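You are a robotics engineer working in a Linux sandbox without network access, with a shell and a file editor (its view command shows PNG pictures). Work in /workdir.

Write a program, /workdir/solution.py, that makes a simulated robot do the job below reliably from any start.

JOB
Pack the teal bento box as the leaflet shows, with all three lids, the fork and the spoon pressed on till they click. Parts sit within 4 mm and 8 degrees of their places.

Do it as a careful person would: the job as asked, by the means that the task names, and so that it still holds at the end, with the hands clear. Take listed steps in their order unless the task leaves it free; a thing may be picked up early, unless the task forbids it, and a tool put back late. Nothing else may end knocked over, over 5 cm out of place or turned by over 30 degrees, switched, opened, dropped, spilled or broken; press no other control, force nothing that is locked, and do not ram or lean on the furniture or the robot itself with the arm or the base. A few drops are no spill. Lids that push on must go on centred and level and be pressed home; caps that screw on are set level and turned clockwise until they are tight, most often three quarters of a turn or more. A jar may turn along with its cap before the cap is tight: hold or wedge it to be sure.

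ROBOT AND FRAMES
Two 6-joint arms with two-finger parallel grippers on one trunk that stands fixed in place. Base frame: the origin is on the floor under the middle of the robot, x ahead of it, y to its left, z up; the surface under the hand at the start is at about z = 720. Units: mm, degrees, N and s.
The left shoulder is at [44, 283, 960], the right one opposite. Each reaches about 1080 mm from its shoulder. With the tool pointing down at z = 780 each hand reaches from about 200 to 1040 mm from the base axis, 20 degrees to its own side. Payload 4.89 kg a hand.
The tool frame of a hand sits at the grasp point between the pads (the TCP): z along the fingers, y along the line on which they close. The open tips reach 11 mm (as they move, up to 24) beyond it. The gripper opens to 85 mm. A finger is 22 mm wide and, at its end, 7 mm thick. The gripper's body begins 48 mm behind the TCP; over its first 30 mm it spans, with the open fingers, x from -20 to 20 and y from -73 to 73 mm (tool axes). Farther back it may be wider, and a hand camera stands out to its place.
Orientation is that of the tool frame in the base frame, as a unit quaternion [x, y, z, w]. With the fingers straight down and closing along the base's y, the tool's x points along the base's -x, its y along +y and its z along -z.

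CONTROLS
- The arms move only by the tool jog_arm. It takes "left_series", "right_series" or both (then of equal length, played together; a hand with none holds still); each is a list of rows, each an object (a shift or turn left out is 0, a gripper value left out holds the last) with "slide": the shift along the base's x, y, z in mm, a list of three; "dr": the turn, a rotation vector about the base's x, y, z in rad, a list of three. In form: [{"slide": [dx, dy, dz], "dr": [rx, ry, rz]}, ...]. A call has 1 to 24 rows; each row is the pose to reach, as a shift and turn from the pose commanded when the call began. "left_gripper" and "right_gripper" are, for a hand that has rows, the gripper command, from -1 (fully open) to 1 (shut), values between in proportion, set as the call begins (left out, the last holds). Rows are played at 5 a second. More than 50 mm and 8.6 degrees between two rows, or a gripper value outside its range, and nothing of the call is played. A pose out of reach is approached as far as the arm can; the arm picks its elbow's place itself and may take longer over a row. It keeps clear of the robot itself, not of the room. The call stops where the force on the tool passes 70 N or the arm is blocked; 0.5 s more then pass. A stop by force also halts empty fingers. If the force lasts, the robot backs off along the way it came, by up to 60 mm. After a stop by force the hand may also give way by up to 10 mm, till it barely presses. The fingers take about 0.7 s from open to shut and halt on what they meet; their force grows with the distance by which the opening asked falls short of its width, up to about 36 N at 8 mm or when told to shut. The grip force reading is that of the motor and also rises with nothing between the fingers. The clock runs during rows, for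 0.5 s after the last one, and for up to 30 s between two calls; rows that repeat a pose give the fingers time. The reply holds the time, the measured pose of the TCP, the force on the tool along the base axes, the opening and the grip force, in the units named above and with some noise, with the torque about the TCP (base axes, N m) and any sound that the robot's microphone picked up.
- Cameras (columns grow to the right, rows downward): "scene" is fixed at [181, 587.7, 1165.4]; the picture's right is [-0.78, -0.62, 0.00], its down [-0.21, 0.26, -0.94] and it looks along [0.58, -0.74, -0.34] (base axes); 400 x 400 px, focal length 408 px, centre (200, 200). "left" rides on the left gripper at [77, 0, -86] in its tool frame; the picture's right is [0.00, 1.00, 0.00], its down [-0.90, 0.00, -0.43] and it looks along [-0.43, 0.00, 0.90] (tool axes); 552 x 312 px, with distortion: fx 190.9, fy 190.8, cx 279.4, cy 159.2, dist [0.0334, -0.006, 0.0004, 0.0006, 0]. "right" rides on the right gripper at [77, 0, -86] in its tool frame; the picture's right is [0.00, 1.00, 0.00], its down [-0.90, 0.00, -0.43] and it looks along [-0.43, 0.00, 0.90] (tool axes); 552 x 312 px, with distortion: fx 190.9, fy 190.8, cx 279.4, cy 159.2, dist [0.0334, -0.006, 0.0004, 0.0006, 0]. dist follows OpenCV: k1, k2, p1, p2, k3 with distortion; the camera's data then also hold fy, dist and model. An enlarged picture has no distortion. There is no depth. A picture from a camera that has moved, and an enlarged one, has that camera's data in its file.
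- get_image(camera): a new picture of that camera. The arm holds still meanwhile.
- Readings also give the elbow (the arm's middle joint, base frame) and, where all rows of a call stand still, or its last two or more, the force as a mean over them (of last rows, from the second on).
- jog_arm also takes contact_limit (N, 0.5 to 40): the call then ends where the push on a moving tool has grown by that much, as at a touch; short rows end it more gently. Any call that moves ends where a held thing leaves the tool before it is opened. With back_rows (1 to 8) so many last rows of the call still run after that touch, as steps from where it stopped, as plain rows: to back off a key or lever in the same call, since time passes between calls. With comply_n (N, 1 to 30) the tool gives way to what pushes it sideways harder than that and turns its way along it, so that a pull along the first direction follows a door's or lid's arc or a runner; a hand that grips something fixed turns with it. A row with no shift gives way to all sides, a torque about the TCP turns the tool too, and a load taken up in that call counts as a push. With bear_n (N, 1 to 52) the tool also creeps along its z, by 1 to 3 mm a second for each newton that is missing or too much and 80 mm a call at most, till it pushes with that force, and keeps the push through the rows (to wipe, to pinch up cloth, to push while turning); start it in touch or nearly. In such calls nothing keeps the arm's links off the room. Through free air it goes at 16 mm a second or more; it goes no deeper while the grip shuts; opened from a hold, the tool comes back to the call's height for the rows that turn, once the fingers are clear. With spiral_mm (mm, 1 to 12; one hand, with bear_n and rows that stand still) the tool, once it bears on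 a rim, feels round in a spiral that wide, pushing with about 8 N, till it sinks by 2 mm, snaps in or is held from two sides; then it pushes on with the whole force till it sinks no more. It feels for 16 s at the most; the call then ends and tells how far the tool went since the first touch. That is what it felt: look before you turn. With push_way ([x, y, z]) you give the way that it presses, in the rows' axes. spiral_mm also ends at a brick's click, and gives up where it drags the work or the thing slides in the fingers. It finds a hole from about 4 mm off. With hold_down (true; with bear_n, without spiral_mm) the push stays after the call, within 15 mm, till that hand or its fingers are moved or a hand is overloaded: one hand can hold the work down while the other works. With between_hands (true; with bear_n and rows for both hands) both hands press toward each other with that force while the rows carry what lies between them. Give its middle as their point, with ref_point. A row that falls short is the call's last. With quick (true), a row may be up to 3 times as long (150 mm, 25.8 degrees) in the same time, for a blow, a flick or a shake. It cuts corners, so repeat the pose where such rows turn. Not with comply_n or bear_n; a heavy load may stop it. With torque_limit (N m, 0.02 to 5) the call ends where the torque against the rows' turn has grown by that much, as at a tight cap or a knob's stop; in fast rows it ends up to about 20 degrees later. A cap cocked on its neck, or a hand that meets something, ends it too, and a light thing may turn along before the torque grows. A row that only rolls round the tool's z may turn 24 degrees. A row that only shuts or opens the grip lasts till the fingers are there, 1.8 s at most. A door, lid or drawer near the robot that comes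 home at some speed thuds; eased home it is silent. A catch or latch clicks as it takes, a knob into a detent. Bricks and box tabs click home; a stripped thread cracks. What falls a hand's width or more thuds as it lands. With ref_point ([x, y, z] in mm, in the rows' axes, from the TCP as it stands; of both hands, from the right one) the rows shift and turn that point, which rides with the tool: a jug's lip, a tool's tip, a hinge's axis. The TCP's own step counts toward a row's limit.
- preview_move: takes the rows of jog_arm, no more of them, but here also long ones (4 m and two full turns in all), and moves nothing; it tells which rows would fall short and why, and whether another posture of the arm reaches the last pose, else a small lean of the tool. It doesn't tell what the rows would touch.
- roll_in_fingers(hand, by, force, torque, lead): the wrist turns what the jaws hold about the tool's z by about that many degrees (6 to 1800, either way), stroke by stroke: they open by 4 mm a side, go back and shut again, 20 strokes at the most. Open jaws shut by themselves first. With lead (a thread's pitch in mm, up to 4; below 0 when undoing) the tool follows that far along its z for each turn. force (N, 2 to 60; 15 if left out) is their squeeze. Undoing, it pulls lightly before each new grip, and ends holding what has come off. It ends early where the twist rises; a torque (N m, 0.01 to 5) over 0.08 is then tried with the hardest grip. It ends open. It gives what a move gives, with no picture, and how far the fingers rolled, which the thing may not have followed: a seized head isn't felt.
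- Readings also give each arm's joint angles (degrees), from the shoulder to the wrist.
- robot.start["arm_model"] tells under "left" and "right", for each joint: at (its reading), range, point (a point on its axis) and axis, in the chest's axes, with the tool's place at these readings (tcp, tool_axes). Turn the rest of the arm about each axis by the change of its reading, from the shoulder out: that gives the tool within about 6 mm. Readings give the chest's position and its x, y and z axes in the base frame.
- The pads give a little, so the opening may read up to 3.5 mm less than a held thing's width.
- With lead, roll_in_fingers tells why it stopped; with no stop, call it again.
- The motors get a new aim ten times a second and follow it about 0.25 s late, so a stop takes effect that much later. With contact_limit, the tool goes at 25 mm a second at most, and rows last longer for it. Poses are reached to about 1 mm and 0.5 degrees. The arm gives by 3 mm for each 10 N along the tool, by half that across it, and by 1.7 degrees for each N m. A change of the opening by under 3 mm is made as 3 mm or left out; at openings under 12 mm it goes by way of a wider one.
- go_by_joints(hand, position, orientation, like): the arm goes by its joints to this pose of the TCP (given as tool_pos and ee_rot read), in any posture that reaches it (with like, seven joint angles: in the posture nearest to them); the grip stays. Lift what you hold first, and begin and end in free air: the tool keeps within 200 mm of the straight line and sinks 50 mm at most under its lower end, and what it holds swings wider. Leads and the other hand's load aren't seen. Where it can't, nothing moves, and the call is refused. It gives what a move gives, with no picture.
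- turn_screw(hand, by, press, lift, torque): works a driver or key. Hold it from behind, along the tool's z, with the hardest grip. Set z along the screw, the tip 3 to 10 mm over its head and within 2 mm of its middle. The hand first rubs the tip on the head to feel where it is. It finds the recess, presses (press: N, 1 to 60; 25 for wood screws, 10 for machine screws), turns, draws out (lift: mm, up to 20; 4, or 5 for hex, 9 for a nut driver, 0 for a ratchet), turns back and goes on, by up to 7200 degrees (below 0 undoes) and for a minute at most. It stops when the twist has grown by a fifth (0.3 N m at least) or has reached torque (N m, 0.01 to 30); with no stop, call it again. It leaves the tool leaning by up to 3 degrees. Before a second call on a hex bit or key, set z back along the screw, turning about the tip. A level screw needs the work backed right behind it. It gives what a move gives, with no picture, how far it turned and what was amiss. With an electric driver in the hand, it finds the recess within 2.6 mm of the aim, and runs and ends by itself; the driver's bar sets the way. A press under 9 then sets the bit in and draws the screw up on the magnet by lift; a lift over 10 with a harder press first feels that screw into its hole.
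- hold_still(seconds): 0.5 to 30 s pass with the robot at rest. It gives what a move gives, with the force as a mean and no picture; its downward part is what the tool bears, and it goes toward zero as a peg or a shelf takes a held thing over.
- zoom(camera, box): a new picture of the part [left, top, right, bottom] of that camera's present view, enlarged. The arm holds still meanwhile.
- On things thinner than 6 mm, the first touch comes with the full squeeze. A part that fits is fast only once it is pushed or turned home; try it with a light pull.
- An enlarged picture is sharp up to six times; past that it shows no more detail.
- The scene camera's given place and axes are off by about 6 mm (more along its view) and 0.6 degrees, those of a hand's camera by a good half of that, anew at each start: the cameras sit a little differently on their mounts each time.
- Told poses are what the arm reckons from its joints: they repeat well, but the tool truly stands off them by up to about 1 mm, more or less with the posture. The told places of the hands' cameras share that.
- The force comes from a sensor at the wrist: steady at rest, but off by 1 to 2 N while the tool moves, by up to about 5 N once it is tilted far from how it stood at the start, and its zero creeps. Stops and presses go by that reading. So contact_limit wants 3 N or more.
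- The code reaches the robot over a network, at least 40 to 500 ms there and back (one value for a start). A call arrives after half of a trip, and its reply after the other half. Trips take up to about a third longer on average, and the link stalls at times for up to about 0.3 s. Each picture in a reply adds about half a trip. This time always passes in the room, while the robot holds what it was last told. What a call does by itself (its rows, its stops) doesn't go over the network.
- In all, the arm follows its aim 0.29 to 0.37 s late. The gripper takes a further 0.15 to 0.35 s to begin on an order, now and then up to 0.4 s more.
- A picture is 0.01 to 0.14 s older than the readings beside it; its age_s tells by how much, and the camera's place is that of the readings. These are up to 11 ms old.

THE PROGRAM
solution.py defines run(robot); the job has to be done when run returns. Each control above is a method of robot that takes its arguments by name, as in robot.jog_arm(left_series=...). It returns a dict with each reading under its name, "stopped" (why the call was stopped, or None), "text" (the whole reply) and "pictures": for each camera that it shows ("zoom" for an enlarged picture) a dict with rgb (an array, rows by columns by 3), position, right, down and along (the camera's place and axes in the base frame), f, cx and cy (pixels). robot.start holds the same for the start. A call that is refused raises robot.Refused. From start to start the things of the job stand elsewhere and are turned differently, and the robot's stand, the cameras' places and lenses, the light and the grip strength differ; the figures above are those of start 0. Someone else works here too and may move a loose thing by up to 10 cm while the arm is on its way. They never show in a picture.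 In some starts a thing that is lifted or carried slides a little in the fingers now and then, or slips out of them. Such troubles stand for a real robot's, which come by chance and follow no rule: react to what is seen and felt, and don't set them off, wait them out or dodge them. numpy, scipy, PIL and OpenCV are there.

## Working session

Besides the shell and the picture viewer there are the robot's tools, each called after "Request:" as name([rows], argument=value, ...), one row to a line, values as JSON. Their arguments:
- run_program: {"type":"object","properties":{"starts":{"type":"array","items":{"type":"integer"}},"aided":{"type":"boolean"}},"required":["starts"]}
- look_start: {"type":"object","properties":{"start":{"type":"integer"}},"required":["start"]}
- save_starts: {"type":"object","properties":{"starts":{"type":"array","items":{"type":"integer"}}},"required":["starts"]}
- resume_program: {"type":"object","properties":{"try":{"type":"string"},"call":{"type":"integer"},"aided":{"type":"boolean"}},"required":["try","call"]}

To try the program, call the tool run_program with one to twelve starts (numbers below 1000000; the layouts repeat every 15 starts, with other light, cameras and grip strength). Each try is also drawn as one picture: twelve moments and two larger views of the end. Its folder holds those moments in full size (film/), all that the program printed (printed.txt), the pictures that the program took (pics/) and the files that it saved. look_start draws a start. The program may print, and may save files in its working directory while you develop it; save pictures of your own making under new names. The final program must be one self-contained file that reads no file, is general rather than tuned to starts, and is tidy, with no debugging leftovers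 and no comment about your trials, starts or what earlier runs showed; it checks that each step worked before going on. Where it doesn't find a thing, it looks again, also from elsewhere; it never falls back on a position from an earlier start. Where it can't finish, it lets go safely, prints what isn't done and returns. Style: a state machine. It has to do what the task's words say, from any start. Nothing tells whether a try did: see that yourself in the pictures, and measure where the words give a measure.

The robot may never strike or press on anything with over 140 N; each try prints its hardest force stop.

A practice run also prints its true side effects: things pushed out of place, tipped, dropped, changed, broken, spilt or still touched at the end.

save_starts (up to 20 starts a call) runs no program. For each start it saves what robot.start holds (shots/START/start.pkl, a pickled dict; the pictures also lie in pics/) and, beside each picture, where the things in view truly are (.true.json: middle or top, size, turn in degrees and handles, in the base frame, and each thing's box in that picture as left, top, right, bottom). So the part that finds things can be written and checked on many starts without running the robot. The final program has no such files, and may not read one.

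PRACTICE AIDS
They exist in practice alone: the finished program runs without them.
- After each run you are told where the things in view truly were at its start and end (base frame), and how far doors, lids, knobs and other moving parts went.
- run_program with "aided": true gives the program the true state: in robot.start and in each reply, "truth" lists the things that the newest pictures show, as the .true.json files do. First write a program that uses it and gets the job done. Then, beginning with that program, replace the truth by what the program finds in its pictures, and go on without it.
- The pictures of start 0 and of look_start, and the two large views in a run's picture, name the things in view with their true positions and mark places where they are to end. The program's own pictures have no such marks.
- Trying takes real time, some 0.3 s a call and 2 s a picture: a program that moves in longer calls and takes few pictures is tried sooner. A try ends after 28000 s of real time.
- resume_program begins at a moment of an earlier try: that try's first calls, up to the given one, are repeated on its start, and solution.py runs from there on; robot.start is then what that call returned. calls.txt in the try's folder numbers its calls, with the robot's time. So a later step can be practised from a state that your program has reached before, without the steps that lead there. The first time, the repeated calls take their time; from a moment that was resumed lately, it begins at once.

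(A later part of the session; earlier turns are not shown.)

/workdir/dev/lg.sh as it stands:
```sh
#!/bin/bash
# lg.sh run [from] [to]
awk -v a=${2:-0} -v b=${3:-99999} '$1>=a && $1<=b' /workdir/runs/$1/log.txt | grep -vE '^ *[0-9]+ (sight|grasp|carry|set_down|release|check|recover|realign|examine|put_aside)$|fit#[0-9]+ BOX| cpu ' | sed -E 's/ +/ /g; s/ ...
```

Request:
run_program(starts=[243,244,245,246,247,248,249,250,251,252,253,254])

```text
start 243: the program ran to its end; ended at 804 s after 410 calls; force stops 0; side effects: none; picture: runs/031_start243/film.png
truly, at the start (base frame, mm): green box divider middle [817.0, 315.0, 747.0], turned -90.0 degrees; green box divider middle [817.0, 280.0, 747.0], turned -90.0 degrees; tofu spread pot middle [935.0, 203.0, 739.0], turned 64.0 degrees; pepper spread pot middle [877.0, 115.0, 743.0], turned -90.0 degrees; green broccoli cup middle [790.0, 229.0, 747.0], turned -61.0 degrees; yellow carrot cup middle [653.0, 279.0, 747.0], turned 172.0 degrees; pinwheel wrap middle [708.0, 134.0, 742.0], turned 92.0 degrees; red food pick middle [817.0, 121.0, 735.0], turned -127.0 degrees; pinwheel wrap middle [581.0, 254.0, 739.0], turned 21.0 degrees; red food pick middle [790.0, 61.0, 735.0], turned 173.0 degrees; blue ice pack middle [614.0, -195.0, 738.0], turned 57.0 degrees; purple pot lid middle [586.0, -45.0, 732.0], turned -91.0 degrees; purple pot lid middle [616.0, 93.0, 734.0], turned -103.0 degrees; green bento lid middle [829.0, -360.0, 746.0], turned -90.0 degrees; orange lunch fork middle [697.0, -356.0, 741.0], turned -90.0 degrees; pink lunch spoon middle [637.0, -356.0, 741.0], turned -90.0 degrees
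truly, at the end (base frame, mm): green box divider middle [799.0, -42.0, 751.0], turned -90.0 degrees; green box divider middle [799.0, -116.0, 751.0], turned -90.0 degrees; tofu spread pot middle [761.0, -154.0, 747.0], turned 79.0 degrees; green broccoli cup middle [760.0, -79.0, 751.0], turned -2.0 degrees; yellow carrot cup middle [834.0, -80.0, 751.0], turned 127.0 degrees; pinwheel wrap middle [834.0, -5.0, 746.0], turned 59.0 degrees; red food pick middle [834.0, -5.0, 755.0], turned 116.0 degrees; pinwheel wrap middle [759.0, -4.0, 746.0], turned 22.0 degrees; red food pick middle [759.0, -4.0, 755.0], turned 77.0 degrees; blue ice pack middle [847.0, -80.0, 791.0], turned 90.0 degrees; purple pot lid middle [836.0, -154.0, 760.0], turned 39.0 degrees; purple pot lid middle [761.0, -154.0, 760.0], turned 168.0 degrees; green bento lid middle [798.0, -79.0, 789.0], turned -90.0 degrees; orange lunch fork middle [766.0, -80.0, 791.0], turned -90.0 degrees; pink lunch spoon middle [734.0, -80.0, 791.0], turned -90.0 degrees; red pusher middle [692.0, 490.0, 763.0], turned -90.0 degrees
The box is packed.

start 244: the program ran to its end; ended at 1109 s after 486 calls; force stops 0; side effects: none; picture: runs/031_start244/film.png
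truly, at the start (base frame, mm): green box divider middle [867.0, 365.0, 747.0], turned -90.0 degrees; green box divider middle [867.0, 330.0, 747.0], turned -90.0 degrees; tofu spread pot middle [741.0, 289.0, 743.0], turned -5.0 degrees; pepper spread pot middle [944.0, 221.0, 743.0], turned 32.0 degrees; green broccoli cup middle [860.0, 250.0, 747.0], turned 16.0 degrees; yellow carrot cup middle [847.0, 165.0, 747.0], turned -90.0 degrees; pinwheel wrap middle [652.0, 268.0, 742.0], turned -55.0 degrees; red food pick middle [729.0, 54.0, 735.0], turned 175.0 degrees; pinwheel wrap middle [777.0, 141.0, 742.0], turned -127.0 degrees; red food pick middle [647.0, -156.0, 735.0], turned -92.0 degrees; blue ice pack middle [627.0, -31.0, 735.0], turned -95.0 degrees; purple pot lid middle [731.0, 365.0, 734.0], turned -25.0 degrees; purple pot lid middle [663.0, 113.0, 734.0], turned 123.0 degrees; green bento lid middle [879.0, -310.0, 746.0], turned -90.0 degrees; orange lunch fork middle [747.0, -306.0, 741.0], turned -90.0 degrees; pink lunch spoon middle [687.0, -306.0, 741.0], turned -90.0 degrees
truly, at the end (base frame, mm): green box divider middle [849.0, 7.0, 751.0], turned -90.0 degrees; green box divider middle [848.0, -67.0, 751.0], turned -90.0 degrees; tofu spread pot middle [811.0, -105.0, 747.0], turned -74.0 degrees; pepper spread pot middle [885.0, -106.0, 747.0], turned -38.0 degrees; green broccoli cup middle [810.0, -29.0, 751.0], turned 58.0 degrees; yellow carrot cup middle [885.0, -30.0, 751.0], turned -134.0 degrees; pinwheel wrap middle [810.0, 46.0, 746.0], turned -110.0 degrees; red food pick middle [810.0, 47.0, 755.0], turned 105.0 degrees; pinwheel wrap middle [885.0, 45.0, 746.0], turned 172.0 degrees; red food pick middle [885.0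, 45.0, 755.0], turned -51.0 degrees; blue ice pack middle [897.0, -29.0, 791.0], turned 90.0 degrees; purple pot lid middle [811.0, -105.0, 760.0], turned -81.0 degrees; purple pot lid middle [885.0, -106.0, 760.0], turned -164.0 degrees; green bento lid middle [848.0, -30.0, 789.0], turned -90.0 degrees; orange lunch fork middle [816.0, -30.0, 791.0], turned -90.0 degrees; pink lunch spoon middle [784.0, -30.0, 791.0], turned -90.0 degrees
Trouble: the fingers did not get hold of the pot lid
The box is packed.

start 245: the program ran to its end; ended at 1280 s after 536 calls; force stops 0; side effects: none; picture: runs/031_start245/film.png
truly, at the start (base frame, mm): green box divider middle [917.0, 315.0, 747.0], turned -90.0 degrees; green box divider middle [917.0, 280.0, 747.0], turned -90.0 degrees; tofu spread pot middle [1016.0, 196.0, 743.0], turned 151.0 degrees; pepper spread pot middle [977.0, 115.0, 743.0], turned -90.0 degrees; green broccoli cup middle [923.0, 202.0, 747.0], turned 116.0 degrees; yellow carrot cup middle [862.0, 88.0, 747.0], turned -123.0 degrees; pinwheel wrap middle [725.0, 266.0, 742.0], turned -12.0 degrees; red food pick middle [808.0, 98.0, 735.0], turned -87.0 degrees; pinwheel wrap middle [697.0, -41.0, 742.0], turned 25.0 degrees; red food pick middle [781.0, -110.0, 735.0], turned -2.0 degrees; blue ice pack middle [716.0, -160.0, 738.0], turned 173.0 degrees; purple pot lid middle [801.0, 224.0, 734.0], turned 3.0 degrees; purple pot lid middle [759.0, 40.0, 734.0], turned 151.0 degrees; green bento lid middle [929.0, -360.0, 746.0], turned -90.0 degrees; orange lunch fork middle [797.0, -356.0, 741.0], turned -90.0 degrees; pink lunch spoon middle [737.0, -356.0, 741.0], turned -90.0 degrees
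truly, at the end (base frame, mm): green box divider middle [898.0, -117.0, 751.0], turned -90.0 degrees; green box divider middle [899.0, -43.0, 751.0], turned -91.0 degrees; pepper spread pot middle [935.0, -154.0, 747.0], turned -62.0 degrees; green broccoli cup middle [860.0, -81.0, 751.0], turned 50.0 degrees; yellow carrot cup middle [934.0, -81.0, 751.0], turned -105.0 degrees; pinwheel wrap middle [860.0, -4.0, 746.0], turned -69.0 degrees; red food pick middle [935.0, -6.0, 755.0], turned 82.0 degrees; pinwheel wrap middle [935.0, -6.0, 746.0], turned 68.0 degrees; red food pick middle [860.0, -4.0, 755.0], turned 77.0 degrees; blue ice pack middle [947.0, -81.0, 790.0], turned 90.0 degrees; purple pot lid middle [861.0, -155.0, 760.0], turned 108.0 degrees; purple pot lid middle [934.0, -154.0, 761.0], turned 149.0 degrees; green bento lid middle [898.0, -80.0, 788.0], turned -90.0 degrees; orange lunch fork middle [866.0, -81.0, 790.0], turned -90.0 degrees; pink lunch spoon middle [834.0, -81.0, 790.0], turned -90.0 degrees; black sign middle [718.0, -665.0, 762.0], turned -90.0 degrees
Trouble: the fingers did not get hold of the pot lid
Trouble: the fork did not enter its seat
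The box is packed.

start 246: the program ran to its end; ended at 1033 s after 543 calls; force stops 0; side effects: none; picture: runs/031_start246/film.png
truly, at the start (base frame, mm): green box divider middle [917.0, 215.0, 747.0], turned -90.0 degrees; green box divider middle [917.0, 180.0, 747.0], turned -90.0 degrees; tofu spread pot middle [675.0, 141.0, 739.0], turned -138.0 degrees; pepper spread pot middle [817.0, -4.0, 743.0], turned 139.0 degrees; green broccoli cup middle [882.0, 75.0, 747.0], turned -76.0 degrees; yellow carrot cup middle [763.0, 193.0, 747.0], turned 20.0 degrees; pinwheel wrap middle [893.0, -12.0, 742.0], turned -22.0 degrees; red food pick middle [919.0, -321.0, 735.0], turned 115.0 degrees; pinwheel wrap middle [702.0, -138.0, 742.0], turned -95.0 degrees; red food pick middle [753.0, 102.0, 735.0], turned 10.0 degrees; blue ice pack middle [746.0, -270.0, 738.0], turned -54.0 degrees; purple pot lid middle [998.0, 39.0, 734.0], turned 92.0 degrees; purple pot lid middle [678.0, -23.0, 731.0], turned -84.0 degrees; green bento lid middle [924.0, -518.0, 746.0], turned -99.0 degrees; orange lunch fork middle [797.0, -456.0, 741.0], turned -90.0 degrees; pink lunch spoon middle [737.0, -456.0, 741.0], turned -90.0 degrees
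truly, at the end (base frame, mm): green box divider middle [899.0, -142.0, 751.0], turned -90.0 degrees; green box divider middle [899.0, -216.0, 751.0], turned -90.0 degrees; tofu spread pot middle [863.0, -254.0, 747.0], turned 142.0 degrees; pepper spread pot middle [936.0, -253.0, 747.0], turned 169.0 degrees; green broccoli cup middle [860.0, -179.0, 751.0], turned 27.0 degrees; yellow carrot cup middle [934.0, -180.0, 751.0], turned 38.0 degrees; pinwheel wrap middle [861.0, -105.0, 746.0], turned -53.0 degrees; red food pick middle [935.0, -105.0, 755.0], turned 115.0 degrees; blue ice pack middle [947.0, -178.0, 791.0], turned 90.0 degrees; purple pot lid middle [863.0, -254.0, 760.0], turned 113.0 degrees; purple pot lid middle [936.0, -253.0, 760.0], turned 60.0 degrees; green bento lid middle [898.0, -179.0, 789.0], turned -90.0 degrees; orange lunch fork middle [866.0, -180.0, 791.0], turned -90.0 degrees; pink lunch spoon middle [834.0, -180.0, 791.0], turned -90.0 degrees
Trouble: stopped in row 6 (right hand): the held thing left the tool; the commanded pose is now the measured one
The box is packed.

start 247: the program ran to its end; ended at 971 s after 457 calls; force stops 0; side effects: none; picture: runs/031_start247/film.png
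truly, at the start (base frame, mm): green box divider middle [917.0, 265.0, 747.0], turned -90.0 degrees; green box divider middle [917.0, 230.0, 747.0], turned -90.0 degrees; tofu spread pot middle [1007.0, 170.0, 743.0], turned 73.0 degrees; pepper spread pot middle [977.0, 65.0, 743.0], turned -90.0 degrees; green broccoli cup middle [877.0, 168.0, 747.0], turned 50.0 degrees; yellow carrot cup middle [899.0, 31.0, 747.0], turned -143.0 degrees; pinwheel wrap middle [746.0, 223.0, 742.0], turned -94.0 degrees; red food pick middle [698.0, 55.0, 735.0], turned 62.0 degrees; pinwheel wrap middle [786.0, 41.0, 742.0], turned -46.0 degrees; red food pick middle [692.0, -20.0, 735.0], turned -103.0 degrees; blue ice pack middle [740.0, -266.0, 738.0], turned -111.0 degrees; purple pot lid middle [782.0, 142.0, 734.0], turned -65.0 degrees; purple pot lid middle [681.0, -81.0, 731.0], turned 1.0 degrees; green bento lid middle [929.0, -410.0, 746.0], turned -90.0 degrees; orange lunch fork middle [797.0, -406.0, 741.0], turned -90.0 degrees; pink lunch spoon middle [737.0, -406.0, 741.0], turned -90.0 degrees
truly, at the end (base frame, mm): green box divider middle [899.0, -92.0, 751.0], turned -90.0 degrees; green box divider middle [899.0, -166.0, 751.0], turned -90.0 degrees; tofu spread pot middle [863.0, -205.0, 747.0], turned -129.0 degrees; green broccoli cup middle [860.0, -129.0, 751.0], turned 117.0 degrees; yellow carrot cup middle [935.0, -129.0, 751.0], turned -136.0 degrees; pinwheel wrap middle [860.0, -54.0, 746.0], turned -145.0 degrees; red food pick middle [860.0, -54.0, 755.0], turned 74.0 degrees; pinwheel wrap middle [935.0, -56.0, 746.0], turned -1.0 degrees; red food pick middle [934.0, -56.0, 755.0], turned -15.0 degrees; blue ice pack middle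 [949.0, -129.0, 791.0], turned -90.0 degrees; purple pot lid middle [936.0, -204.0, 760.0], turned -175.0 degrees; purple pot lid middle [863.0, -205.0, 760.0], turned 17.0 degrees; green bento lid middle [899.0, -129.0, 789.0], turned -90.0 degrees; orange lunch fork middle [867.0, -130.0, 791.0], turned -90.0 degrees; pink lunch spoon middle [835.0, -131.0, 791.0], turned -90.0 degrees
The box is packed.

start 248: the program ran to its end; ended at 848 s after 425 calls; force stops 0; side effects: none; picture: runs/031_start248/film.png
truly, at the start (base frame, mm): green box divider middle [817.0, 365.0, 747.0], turned -90.0 degrees; green box divider middle [817.0, 330.0, 747.0], turned -90.0 degrees; tofu spread pot middle [934.0, 250.0, 740.0], turned -5.0 degrees; pepper spread pot middle [580.0, 12.0, 740.0], turned 115.0 degrees; green broccoli cup middle [799.0, 276.0, 747.0], turned 139.0 degrees; yellow carrot cup middle [797.0, 165.0, 747.0], turned -90.0 degrees; pinwheel wrap middle [704.0, 202.0, 742.0], turned 93.0 degrees; red food pick middle [621.0, 67.0, 735.0], turned -115.0 degrees; pinwheel wrap middle [621.0, 311.0, 742.0], turned -60.0 degrees; red food pick middle [632.0, -54.0, 735.0], turned -86.0 degrees; blue ice pack middle [634.0, -115.0, 738.0], turned 169.0 degrees; purple pot lid middle [714.0, 272.0, 734.0], turned 167.0 degrees; purple pot lid middle [637.0, 125.0, 734.0], turned 90.0 degrees; green bento lid middle [829.0, -310.0, 746.0], turned -90.0 degrees; orange lunch fork middle [697.0, -306.0, 741.0], turned -90.0 degrees; pink lunch spoon middle [637.0, -306.0, 741.0], turned -90.0 degrees
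truly, at the end (base frame, mm): green box divider middle [798.0, -66.0, 751.0], turned -90.0 degrees; green box divider middle [799.0, 7.0, 751.0], turned -90.0 degrees; tofu spread pot middle [762.0, -104.0, 747.0], turned -91.0 degrees; pepper spread pot middle [836.0, -104.0, 747.0], turned 47.0 degrees; green broccoli cup middle [761.0, -30.0, 751.0], turned 75.0 degrees; yellow carrot cup middle [835.0, -30.0, 751.0], turned -129.0 degrees; pinwheel wrap middle [836.0, 46.0, 746.0], turned 155.0 degrees; red food pick middle [836.0, 46.0, 755.0], turned 114.0 degrees; pinwheel wrap middle [761.0, 45.0, 746.0], turned -9.0 degrees; red food pick middle [761.0, 45.0, 755.0], turned 107.0 degrees; blue ice pack middle [847.0, -29.0, 791.0], turned -90.0 degrees; purple pot lid middle [762.0, -104.0, 760.0], turned 86.0 degrees; purple pot lid middle [836.0, -104.0, 760.0], turned 14.0 degrees; green bento lid middle [798.0, -29.0, 789.0], turned -90.0 degrees; orange lunch fork middle [766.0, -30.0, 791.0], turned -90.0 degrees; pink lunch spoon middle [734.0, -30.0, 791.0], turned -90.0 degrees
The box is packed.

start 249: the program ran to its end; ended at 1104 s after 546 calls; force stops 0; side effects: none; picture: runs/031_start249/film.png
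truly, at the start (base frame, mm): green box divider middle [917.0, 365.0, 747.0], turned -90.0 degrees; green box divider middle [917.0, 330.0, 747.0], turned -90.0 degrees; tofu spread pot middle [1015.0, 264.0, 743.0], turned -62.0 degrees; pepper spread pot middle [1001.0, 178.0, 743.0], turned 75.0 degrees; green broccoli cup middle [897.0, 260.0, 747.0], turned -90.0 degrees; yellow carrot cup middle [908.0, 144.0, 747.0], turned -161.0 degrees; pinwheel wrap middle [817.0, 260.0, 742.0], turned -90.0 degrees; red food pick middle [692.0, 144.0, 735.0], turned 82.0 degrees; pinwheel wrap middle [825.0, 148.0, 742.0], turned -137.0 degrees; red food pick middle [693.0, 97.0, 735.0], turned 102.0 degrees; blue ice pack middle [696.0, -21.0, 738.0], turned -98.0 degrees; purple pot lid middle [743.0, 269.0, 734.0], turned -104.0 degrees; purple pot lid middle [800.0, 397.0, 732.0], turned 94.0 degrees; green bento lid middle [970.0, -387.0, 746.0], turned -34.0 degrees; orange lunch fork middle [797.0, -306.0, 741.0], turned -90.0 degrees; pink lunch spoon middle [737.0, -306.0, 741.0], turned -90.0 degrees
truly, at the end (base frame, mm): green box divider middle [898.0, -66.0, 751.0], turned -90.0 degrees; green box divider middle [899.0, 8.0, 751.0], turned -90.0 degrees; tofu spread pot middle [862.0, -105.0, 747.0], turned -89.0 degrees; green broccoli cup middle [861.0, -29.0, 751.0], turned -141.0 degrees; yellow carrot cup middle [935.0, -29.0, 751.0], turned 179.0 degrees; red food pick middle [861.0, 45.0, 755.0], turned 75.0 degrees; pinwheel wrap middle [936.0, 46.0, 746.0], turned 126.0 degrees; red food pick middle [936.0, 46.0, 755.0], turned 103.0 degrees; blue ice pack middle [947.0, -29.0, 790.0], turned -90.0 degrees; purple pot lid middle [937.0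, -104.0, 761.0], turned -113.0 degrees; purple pot lid middle [862.0, -105.0, 760.0], turned -59.0 degrees; green bento lid middle [898.0, -29.0, 788.0], turned -90.0 degrees; orange lunch fork middle [866.0, -30.0, 790.0], turned -90.0 degrees; pink lunch spoon middle [834.0, -31.0, 790.0], turned -90.0 degrees; black sign middle [718.0, -615.0, 762.0], turned -90.0 degrees; sign foot middle [717.0, -615.0, 731.0], turned -90.0 degrees
Trouble: stopped in row 20 (right hand): the held thing left the tool; the commanded pose is now the measured one
Trouble: stopped in row 7 (right hand): the held thing left the tool; the commanded pose is now the measured one
The box is packed.

start 250: the program ran to its end; ended at 810 s after 415 calls; force stops 0; side effects: none; picture: runs/031_start250/film.png
truly, at the start (base frame, mm): green box divider middle [867.0, 365.0, 747.0], turned -90.0 degrees; green box divider middle [867.0, 330.0, 747.0], turned -90.0 degrees; tofu spread pot middle [969.0, 266.0, 743.0], turned -18.0 degrees; pepper spread pot middle [923.0, 178.0, 743.0], turned 37.0 degrees; green broccoli cup middle [756.0, 205.0, 747.0], turned -81.0 degrees; yellow carrot cup middle [847.0, 210.0, 747.0], turned 176.0 degrees; pinwheel wrap middle [752.0, 354.0, 742.0], turned -110.0 degrees; red food pick middle [655.0, 292.0, 735.0], turned 77.0 degrees; pinwheel wrap middle [631.0, -93.0, 739.0], turned 61.0 degrees; red food pick middle [705.0, -117.0, 735.0], turned -25.0 degrees; blue ice pack middle [834.0, -209.0, 738.0], turned 173.0 degrees; purple pot lid middle [643.0, 45.0, 734.0], turned 20.0 degrees; purple pot lid middle [647.0, 147.0, 734.0], turned 46.0 degrees; green bento lid middle [942.0, -378.0, 745.0], turned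 -159.0 degrees; orange lunch fork middle [747.0, -306.0, 741.0], turned -90.0 degrees; pink lunch spoon middle [687.0, -306.0, 741.0], turned -90.0 degrees
truly, at the end (base frame, mm): green box divider middle [849.0, 8.0, 751.0], turned -90.0 degrees; green box divider middle [850.0, -66.0, 751.0], turned -90.0 degrees; tofu spread pot middle [813.0, -103.0, 747.0], turned -31.0 degrees; pepper spread pot middle [887.0, -104.0, 747.0], turned 24.0 degrees; green broccoli cup middle [812.0, -29.0, 751.0], turned -134.0 degrees; yellow carrot cup middle [886.0, -30.0, 751.0], turned 120.0 degrees; pinwheel wrap middle [887.0, 46.0, 746.0], turned -171.0 degrees; red food pick middle [887.0, 46.0, 755.0], turned 74.0 degrees; pinwheel wrap middle [812.0, 46.0, 746.0], turned 49.0 degrees; red food pick middle [812.0, 46.0, 755.0], turned 77.0 degrees; blue ice pack middle [897.0, -29.0, 791.0], turned 90.0 degrees; purple pot lid middle [887.0, -104.0, 760.0], turned 129.0 degrees; purple pot lid middle [813.0, -103.0, 760.0], turned -133.0 degrees; green bento lid middle [849.0, -29.0, 789.0], turned -90.0 degrees; orange lunch fork middle [817.0, -30.0, 791.0], turned -90.0 degrees; pink lunch spoon middle [785.0, -30.0, 791.0], turned -90.0 degrees
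The box is packed.

start 251: the program ran to its end; ended at 1281 s after 531 calls; force stops 0; side effects: none; picture: runs/031_start251/film.png
truly, at the start (base frame, mm): green box divider middle [917.0, 315.0, 747.0], turned -90.0 degrees; green box divider middle [917.0, 280.0, 747.0], turned -90.0 degrees; tofu spread pot middle [1004.0, 158.0, 743.0], turned 121.0 degrees; pepper spread pot middle [886.0, 100.0, 743.0], turned 19.0 degrees; green broccoli cup middle [909.0, 228.0, 747.0], turned 92.0 degrees; yellow carrot cup middle [738.0, 244.0, 747.0], turned -11.0 degrees; pinwheel wrap middle [811.0, 173.0, 742.0], turned 2.0 degrees; red food pick middle [774.0, 302.0, 735.0], turned -114.0 degrees; pinwheel wrap middle [678.0, -38.0, 738.0], turned 98.0 degrees; red food pick middle [836.0, -220.0, 735.0], turned -162.0 degrees; blue ice pack middle [723.0, -140.0, 738.0], turned 17.0 degrees; purple pot lid middle [737.0, 165.0, 734.0], turned 90.0 degrees; purple pot lid middle [747.0, 36.0, 734.0], turned -61.0 degrees; green bento lid middle [929.0, -360.0, 746.0], turned -90.0 degrees; orange lunch fork middle [797.0, -356.0, 741.0], turned -90.0 degrees; pink lunch spoon middle [737.0, -356.0, 741.0], turned -90.0 degrees
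truly, at the end (base frame, mm): green box divider middle [898.0, -117.0, 751.0], turned -90.0 degrees; green box divider middle [899.0, -42.0, 751.0], turned -90.0 degrees; tofu spread pot middle [863.0, -154.0, 747.0], turned 75.0 degrees; pepper spread pot middle [937.0, -154.0, 747.0], turned -60.0 degrees; green broccoli cup middle [861.0, -79.0, 751.0], turned 10.0 degrees; yellow carrot cup middle [936.0, -78.0, 751.0], turned 9.0 degrees; pinwheel wrap middle [934.0, -4.0, 746.0], turned 11.0 degrees; red food pick middle [934.0, -4.0, 755.0], turned 68.0 degrees; pinwheel wrap middle [861.0, -5.0, 746.0], turned 72.0 degrees; blue ice pack middle [948.0, -79.0, 790.0], turned -90.0 degrees; purple pot lid middle [937.0, -154.0, 760.0], turned 73.0 degrees; purple pot lid middle [863.0, -154.0, 760.0], turned -76.0 degrees; green bento lid middle [899.0, -79.0, 788.0], turned -90.0 degrees; orange lunch fork middle [867.0, -80.0, 790.0], turned -90.0 degrees; pink lunch spoon middle [835.0, -81.0, 790.0], turned -90.0 degrees; black sign middle [718.0, -665.0, 762.0], turned -90.0 degrees
Trouble: the carrot cup is no longer in the hand
Trouble: the big lid did not enter its seat
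The box is packed.

start 252: the program ran to its end; ended at 923 s after 452 calls; force stops 0; side effects: none; picture: runs/031_start252/film.png
truly, at the start (base frame, mm): green box divider middle [817.0, 365.0, 747.0], turned -90.0 degrees; green box divider middle [817.0, 330.0, 747.0], turned -90.0 degrees; tofu spread pot middle [910.0, 241.0, 743.0], turned 163.0 degrees; pepper spread pot middle [877.0, 165.0, 743.0], turned -90.0 degrees; green broccoli cup middle [837.0, 266.0, 747.0], turned -8.0 degrees; yellow carrot cup middle [728.0, 152.0, 747.0], turned -179.0 degrees; pinwheel wrap middle [708.0, 274.0, 742.0], turned 127.0 degrees; red food pick middle [782.0, 190.0, 735.0], turned 89.0 degrees; pinwheel wrap middle [598.0, 24.0, 742.0], turned 26.0 degrees; red food pick middle [696.0, -130.0, 735.0], turned -179.0 degrees; blue ice pack middle [605.0, -126.0, 738.0], turned 82.0 degrees; purple pot lid middle [666.0, 371.0, 734.0], turned 32.0 degrees; purple pot lid middle [590.0, 135.0, 734.0], turned 24.0 degrees; green bento lid middle [829.0, -310.0, 746.0], turned -90.0 degrees; orange lunch fork middle [697.0, -306.0, 741.0], turned -90.0 degrees; pink lunch spoon middle [637.0, -306.0, 741.0], turned -90.0 degrees
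truly, at the end (base frame, mm): green box divider middle [798.0, 7.0, 751.0], turned -90.0 degrees; green box divider middle [799.0, -67.0, 751.0], turned -90.0 degrees; tofu spread pot middle [761.0, -106.0, 747.0], turned 166.0 degrees; pepper spread pot middle [836.0, -105.0, 747.0], turned -132.0 degrees; green broccoli cup middle [761.0, -30.0, 751.0], turned 49.0 degrees; yellow carrot cup middle [835.0, -30.0, 751.0], turned 95.0 degrees; pinwheel wrap middle [761.0, 46.0, 746.0], turned -177.0 degrees; red food pick middle [835.0, 45.0, 755.0], turned 73.0 degrees; pinwheel wrap middle [835.0, 45.0, 746.0], turned -14.0 degrees; red food pick middle [761.0, 46.0, 755.0], turned 78.0 degrees; blue ice pack middle [846.0, -30.0, 791.0], turned 90.0 degrees; purple pot lid middle [761.0, -106.0, 760.0], turned 82.0 degrees; purple pot lid middle [836.0, -105.0, 760.0], turned -165.0 degrees; green bento lid middle [798.0, -30.0, 789.0], turned -90.0 degrees; orange lunch fork middle [766.0, -31.0, 791.0], turned -90.0 degrees; pink lunch spoon middle [734.0, -32.0, 791.0], turned -89.0 degrees
The box is packed.

start 253: the program ran to its end; ended at 927 s after 441 calls; force stops 0; side effects: none; picture: runs/031_start253/film.png
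truly, at the start (base frame, mm): green box divider middle [817.0, 265.0, 747.0], turned -90.0 degrees; green box divider middle [817.0, 230.0, 747.0], turned -90.0 degrees; tofu spread pot middle [931.0, 179.0, 740.0], turned -85.0 degrees; pepper spread pot middle [909.0, 61.0, 743.0], turned -84.0 degrees; green broccoli cup middle [797.0, 160.0, 747.0], turned -90.0 degrees; yellow carrot cup middle [619.0, 29.0, 747.0], turned -144.0 degrees; pinwheel wrap middle [723.0, 190.0, 742.0], turned -79.0 degrees; red food pick middle [821.0, 55.0, 735.0], turned -38.0 degrees; pinwheel wrap middle [703.0, 252.0, 742.0], turned 103.0 degrees; red food pick middle [584.0, 178.0, 726.0], turned -1.0 degrees; blue ice pack middle [636.0, -212.0, 738.0], turned -46.0 degrees; purple pot lid middle [645.0, 175.0, 734.0], turned 107.0 degrees; purple pot lid middle [717.0, 43.0, 734.0], turned 162.0 degrees; green bento lid middle [822.0, -467.0, 746.0], turned 83.0 degrees; orange lunch fork middle [697.0, -406.0, 741.0], turned -90.0 degrees; pink lunch spoon middle [637.0, -406.0, 741.0], turned -90.0 degrees
truly, at the end (base frame, mm): green box divider middle [798.0, -93.0, 751.0], turned -90.0 degrees; green box divider middle [799.0, -167.0, 751.0], turned -90.0 degrees; tofu spread pot middle [762.0, -204.0, 747.0], turned -115.0 degrees; pepper spread pot middle [836.0, -204.0, 747.0], turned -138.0 degrees; green broccoli cup middle [760.0, -129.0, 751.0], turned -24.0 degrees; yellow carrot cup middle [834.0, -129.0, 751.0], turned -126.0 degrees; pinwheel wrap middle [834.0, -55.0, 746.0], turned 176.0 degrees; red food pick middle [834.0, -55.0, 755.0], turned 71.0 degrees; pinwheel wrap middle [761.0, -54.0, 746.0], turned 152.0 degrees; red food pick middle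 [761.0, -54.0, 755.0], turned 135.0 degrees; blue ice pack middle [846.0, -129.0, 791.0], turned 90.0 degrees; purple pot lid middle [836.0, -204.0, 760.0], turned -61.0 degrees; purple pot lid middle [762.0, -204.0, 760.0], turned 141.0 degrees; green bento lid middle [798.0, -129.0, 789.0], turned -90.0 degrees; orange lunch fork middle [766.0, -130.0, 791.0], turned -90.0 degrees; pink lunch spoon middle [734.0, -131.0, 791.0], turned -90.0 degrees
The box is packed.

start 254: the program ran to its end; ended at 1252 s after 589 calls; force stops 0; side effects: none; picture: runs/031_start254/film.png
truly, at the start (base frame, mm): green box divider middle [817.0, 415.0, 747.0], turned -90.0 degrees; green box divider middle [817.0, 380.0, 747.0], turned -90.0 degrees; tofu spread pot middle [939.0, 293.0, 739.0], turned -23.0 degrees; pepper spread pot middle [877.0, 215.0, 743.0], turned -90.0 degrees; green broccoli cup middle [797.0, 310.0, 747.0], turned -90.0 degrees; yellow carrot cup middle [797.0, 215.0, 747.0], turned -90.0 degrees; pinwheel wrap middle [717.0, 310.0, 742.0], turned -90.0 degrees; pinwheel wrap middle [704.0, 224.0, 742.0], turned -30.0 degrees; red food pick middle [565.0, 86.0, 726.0], turned -169.0 degrees; blue ice pack middle [604.0, -73.0, 738.0], turned -44.0 degrees; purple pot lid middle [650.0, 343.0, 734.0], turned -103.0 degrees; purple pot lid middle [615.0, 207.0, 734.0], turned 37.0 degrees; green bento lid middle [829.0, -260.0, 746.0], turned -90.0 degrees; orange lunch fork middle [697.0, -256.0, 741.0], turned -90.0 degrees; pink lunch spoon middle [637.0, -256.0, 741.0], turned -90.0 degrees; red pusher middle [692.0, 590.0, 763.0], turned -90.0 degrees
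truly, at the end (base frame, mm): green box divider middle [797.0, -18.0, 751.0], turned -90.0 degrees; green box divider middle [798.0, 56.0, 751.0], turned -90.0 degrees; tofu spread pot middle [760.0, -56.0, 747.0], turned 107.0 degrees; green broccoli cup middle [759.0, 18.0, 751.0], turned -148.0 degrees; yellow carrot cup middle [833.0, 18.0, 751.0], turned -139.0 degrees; pinwheel wrap middle [834.0, 93.0, 746.0], turned -143.0 degrees; pinwheel wrap middle [759.0, 94.0, 746.0], turned 30.0 degrees; red food pick middle [833.0, 93.0, 755.0], turned -136.0 degrees; blue ice pack middle [846.0, 18.0, 790.0], turned -90.0 degrees; purple pot lid middle [834.0, -57.0, 760.0], turned -155.0 degrees; purple pot lid middle [760.0, -56.0, 760.0], turned 34.0 degrees; green bento lid middle [797.0, 19.0, 788.0], turned -90.0 degrees; orange lunch fork middle [765.0, 18.0, 790.0], turned -90.0 degrees; pink lunch spoon middle [733.0, 18.0, 790.0], turned -91.0 degrees; black sign middle [618.0, -565.0, 762.0], turned -90.0 degrees; sign foot middle [617.0, -565.0, 731.0], turned -90.0 degrees
Trouble: the divider did not enter its seat
Trouble: the fingers did not get hold of the divider
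Trouble: stopped in row 7 (left hand): the held thing left the tool; the commanded pose is now the measured one
The box is packed.
```

```bash
cd /workdir; cp -r src dev/src_031; python dev/audit.py 031 | cut -c1-230; for s in 244 245 251 254; do echo "-- $s"; grep -B5 -E "!! Blocked\('the (fingers|fork|big|divider)" runs/031_start$s/log.txt | grep -vE "^ *[0-9]+ (sight|grasp|carry|set_down)$" | tr -s ' ' | cut -c1-185; done
```

```text
243 408 snaps 11111  sv1 ex0 in2 ho0 mr0 pa0 {'tofu pot': 2} 
244 484 snaps 11111  sv2 ex2 in4 ho0 mr1 pa0 {"tofu pot's lid": 2} 169:fingers did not get hold of pot 
245 534 snaps 11111  sv2 ex1 in5 ho0 mr1 pa0 {'pepper pot': 2, "tofu pot's lid": 3} 187:fingers did not get hold of pot  | 458:fork miss
246 541 snaps 11111  sv3 ex4 in5 ho0 mr0 pa0 {"tofu pot's lid": 2, 'ice pack': 3} 425:DROP
247 455 snaps 11111  sv1 ex0 in2 ho0 mr0 pa0 {'tofu pot': 2, "back wrap's pick": 3} 
248 423 snaps 11111  sv1 ex0 in2 ho0 mr0 pa0 {'tofu pot': 2, "front wrap's pick": 3} 
249 544 snaps 11111  sv3 ex2 in5 ho0 mr0 pa0 {'big lid': 3, 'spoon': 2} 352:DROP | 468:DROP
250 413 snaps 11111  sv1 ex0 in2 ho0 mr0 pa0  
251 529 snaps 11111  sv2 ex1 in5 ho0 mr0 pa0 {'carrot cup': 2} 196:carrot cup is no longer in hand | 405:big lid miss
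252 450 snaps 11111  sv2 ex1 in2 ho0 mr0 pa0 {'pepper pot': 2} 
253 440 snaps 11111  sv1 ex1 in2 ho0 mr0 pa0  
254 587 snaps 11111  sv3 ex3 in6 ho1 mr2 pa1 {'right divider': 2, 'left divider': 3, 'tofu pot': 3} 60:divider miss | 110:fingers did not get hold of divi | 151:DROP
-- 244
 165 believable pot lid True m 0.48 share 1.00
 167 l {'contact_limit': 6} [729.2 365.8 754.2] F [-0.8 0.3 2.9] w 73.5 0.7 
 168 l {} [729.1 366.2 753.2] F [-1.4 0.5 2.8] w 43.5 0.2 
 169 l {} [729.1 365.3 752.5] F [ 0.4 -0.4 -0.1] w 58.5 0.1 
 169 !! Blocked('the fingers did not get hold of the pot lid')
-- 245
 183 ===== tofu pot's lid try 2 R cost 11.4 w 53.6 room 14.0 tilt 0 0 [727.7 161.1 733.7]
 185 r {'contact_limit': 6} [728.5 160.9 749.8] F [ 0.6 0.3 -0.7] w 73.3 0.0 
 186 r {} [728.3 160.8 750.7] F [0.4 0.4 1. ] w 43.2 0.3 
 187 r {} [728.2 160.8 750.4] F [ 0.4 0.5 -1. ] w 58.3 0.0 
 187 !! Blocked('the fingers did not get hold of the pot lid')
--
 455 fit#393 measure_held [128] m *86 86 79 74 86 86 86 sh 0.39 [865. -81.5 811.9] lean 0.3 d [0. 0.3 1.1] rot [-0. 0. 0.]
 457 r {'contact_limit': 6} [865.4 -68.6 820.4] F [ 0.4 -0.6 -1.2] w 12.8 42.3 
 458 r {'contact_limit': 8} [865.4 -68.5 815.2] F [ 0.6 -0.8 -0.9] w 12.8 42.7 stopped in row 12 : 
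 458 !! Blocked('the fork did not enter its seat')
-- 251
 402 fit#378 measure_held [119] m *98 98 100 83 100 100 100 sh 0.34 [898. -78.4 797.6] lean 0.1 d [-0.1 0.6 1. ] rot [-0. 0. 0.]
 404 r {'contact_limit': 6} [897.4 -83.3 821.7] F [ 0.5 -0.5 0.8] w 12.0 30.9 
 405 r {'contact_limit': 8} [898.2 -82.8 819.2] F [ 0.7 -0.2 1.2] w 12.0 31.0 stopped in row 11 : 
 405 !! Blocked('the big lid did not enter its seat')
-- 254
 55 fit#7 measure_held [21] m *100 100 100 100 100 100 100 sh 0.39 [795.2 -19.8 787.8] lean 0.2 d [-0.3 0. -1.2] rot [ 0. -0. 0.]
 58 l {'contact_limit': 6} [794.7 -20.5 815.6] F [ 0.5 -0.2 0.1] w 2.8 37.7 
 60 l {'contact_limit': 8} [795.4 -19.6 805.9] F [0.7 0.4 0.2] w 2.8 37.4 stopped in row 8 : 
 60 !! Blocked('the divider did not enter its seat')
--
 106 believable divider True m 0.44 share 1.00
 108 l {'contact_limit': 6} [709.5 375.2 771.8] F [0.7 0.4 0.6] w 22.0 0.1 
 109 l {} [709.4 375.1 771.8] F [0.6 0.1 0.3] w 0.0 34.7 
 110 l {} [709.5 375.1 771.8] F [0.7 0.2 0.5] w 14.0 0.1 
 110 !! Blocked('the fingers did not get hold of the divider')
```

```bash
cd /workdir && W=170 dev/lg.sh 031_start244 158 166; W=170 dev/lg.sh 031_start244 186 200 | grep -E "examined|found"; echo; W=170 dev/lg.sh 031_start245 160 184 | grep -vE "^ *[0-9]+ [lr] "; W=170 dev/lg.sh 031_start245 187 230 | grep -E "examined|found"; echo;  W=170 dev/lg.sh 031_start254 96 107;W=170 dev/lg.sh 031_start254 110 145 | grep -E "examined|found"
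```

```text
 160 fit#104 measure [48, 49] m 82 82 70 71 82 *83 sh 1.00 [884.7 -105.1 755.] lean 0.0 d [1.2 0.8 -1.] rot [0. -0. 5.8]
 160 judged pot lid [1.3 0. 0.] True -> choose
 161 ===== tofu pot's lid try 1 L cost 9.4 w 53.6 room 14.0 tilt 8 8 [734.1 366.1 733.2]
 165 fit#110 measure [50, 51] m 48 48 48 48 48 *48 sh 1.00 [730.5 365.4 729.3] lean 0.0 d [-3.6 -0.7 0.8] rot [-1. 0.2 -1.3]
 165 believable pot lid True m 0.48 share 1.00
 188 found [('pot li', 746, 303, 735)]
 197 examined pot lid judge [746.5 302.9 734.] lean 0 TRUE

 163 fit#108 measure [45, 46] m 84 84 84 65 *84 64 sh 1.00 [932.8 -154.9 756.6] lean 0.0 d [-0.1 -0.4 0.2] rot [-0.1 0. -7.1]
 163 judged pot lid [0.3 1.6 0.] True -> choose
 164 ===== tofu pot's lid try 1 L cost 15.1 staged w 53.6 room 14.0 tilt 4 0 [801.5 224.8 735.]
 168 fit#115 measure [47, 48] m 96 97 97 97 97 *97 sh 1.00 [800.6 224. 729.] lean 0.0 d [-1.2 -0.7 -1.3] rot [2.3 2.7 -2.3]
 173 fit#119 measure_held [49] m 98 98 97 *97 97 97 97 sh 0.69 [731. 161.6 777.] lean 0.2 d [0.8 -0.2 0.3] rot [-0. -0. 0.]
 178 left at [-0.1 0. 1.] rot [0.4 0.1 0.3]
 182 fit#128 measure [50, 51] m 97 98 97 98 98 *97 sh 1.00 [728.8 162.3 729.] lean 0.0 d [-0.9 0.4 -1.] rot [-0.4 -0.1 0.6]
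 182 judged pot lid [343.5 -26. 0.] False -> choose
 183 ===== tofu pot's lid try 2 R cost 11.4 w 53.6 room 14.0 tilt 0 0 [727.7 161.1 733.7]
 206 found [('pot li', 746, 66, 734)]
 214 examined pot lid judge [746.2 66.2 733.8] lean 0 TRUE

 96 l cl8 [794.9 -19.4 776.3] F [0.7 0.8 1.5] w 2.8 37.4 row 23 : 
 97 l [794.9 -19.4 776.3] F [0.4 0.3 0.8] w 20.8 0.0 
 98 l [795.1 -19.4 821.] F [0.7 0.5 0.1] w 20.8 0.1 
 98 left at [-0.2 0.5 -0.] rot [0. 0. -0.]
 102 fit#46 measure [32, 33] m 99 99 100 99 99 *99 sh 0.78 [795. -19.1 733.] lean 0.0 d [-0. 0.2 0.] rot [-0. -0. 0.4]
 102 judged divider [0.7 0. 0.3] True -> choose
 102 ===== left divider try 1 L cost 2.6 w 3 room 14.0 tilt 0 0 [709.4 374.5 747.]
 106 fit#52 measure [34, 35] m 42 43 43 45 43 *44 sh 0.87 [709.3 374.4 729.] lean 0.0 d [-0.1 -0.1 0.] rot [0. 0. -0.1]
 106 believable divider True m 0.44 share 1.00
 129 found [('divide', 714, 384, 744)]
 138 examined divider judge [720. 386.1 730.5] lean 90 TRUE
```

```bash
cd /workdir; ls; ls dev; wc -l src/*.py; cat dev/build.sh
```

```text
dev
pics
runs
shots
solution.py
src
start0
audit.py
build.sh
colors.py
dbg.py
ed.py
g1.py
g2.py
g3.py
g4.py
g5.py
g6.py
g7.py
g8.py
h0.py
h1.py
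leaf.py
leaf2.py
lg.sh
lib.py
m1.py
m2.py
m3.py
m4.py
m5.py
m6.py
mont.py
ortho.py
src_019
src_020
src_023
src_024
src_025
src_026
src_027
src_028
src_029
src_030
src_031
t1.py
t10.py
t11.py
t12.py
t13.py
t14.py
t15.py
t16.py
t2.py
t3.py
t4.py
t5.py
t6.py
t7.py
t8.py
t9.py
tilts.py
vf.py
x_drop.py
x_grip.py
x_stop.py
   134 src/a_head.py
   113 src/b_robot.py
   237 src/c_vision.py
   228 src/d_parts.py
   401 src/e_plan.py
   209 src/f_hand.py
   398 src/g_find.py
   699 src/h_task.py
  2419 total
#!/bin/bash
cd /workdir; cat src/[a-y]_*.py > solution.py
[ "$1" = final ] || cat dev/dbg.py $1 >> solution.py
python -m py_compile solution.py && wc -l solution.py; rm -rf __pycache__
```

```bash
cd /workdir; cat dev/x_drop.py; echo ------; cat dev/x_stop.py; dev/build.sh dev/x_drop.py
```

```text
# ---- injected drops (development only) ----
import os as _os
_rng=np.random.default_rng(int(_os.getcwd().split('start')[-1]) if 'start' in _os.getcwd() else 0)
_P_DROP=0.4
_plan={s.name:(_rng.uniform(0.15,1.0) if _rng.random()<_P_DROP else None) for s in leaflet_steps()}
if 'start' in _os.getcwd() and int(_os.getcwd().split('start')[-1])>216:
    _plan={s.name:(_rng.uniform(0.1,0.9)**2 if _rng.random()<(0.8 if s.kind is DIVIDER else 0.45) else None) for s in leaflet_steps()}
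_carry=Packer.carry; _play=Hand.play
def _dcarry(self):
    if _plan.get(self.step.name) and self.thing.kind is self.step.kind and not self.move.staged: _S['drop']=_plan.pop(self.step.name)
    return _carry(self)
_dcarry.__name__='carry'; Packer.carry=_dcarry
def _dplay(self,poses,opening=None,**o):
    f=_S.pop('drop',None)
    if f is None or not self.held: return _play(self,poses,opening,**o)
    k=max(1,min(int(round(f*len(poses))),len(poses)-1)); w=self.width
    _play(self,poses[:k]); z=apply(self.pose@self.held.pose,self.held.kind.middle)
    _p('  INJECT',self.held.kind.name,'f %.2f'%f,z,'box',apply(inverse(_S['packer'].box),z))
    _play(self,(poses[k:k+3]+[poses[-1]]*0)+[poses[min(k+2,len(poses)-1)]]*2,jaw_opening(w+12))
    return 'injected: the held thing left the tool'
Hand.play=_dplay
def _stop(self,name):
    return self.troubles>=25 or (self.step is not None and self.step.tries>=16) or self.robot.n>1200
_S['stop']=_stop
------
def _stop(self,name):
    return self.troubles>=12 or (self.step is not None and self.step.tries>=9) or self.robot.n>1100
_S['stop']=_stop
2556 solution.py
```

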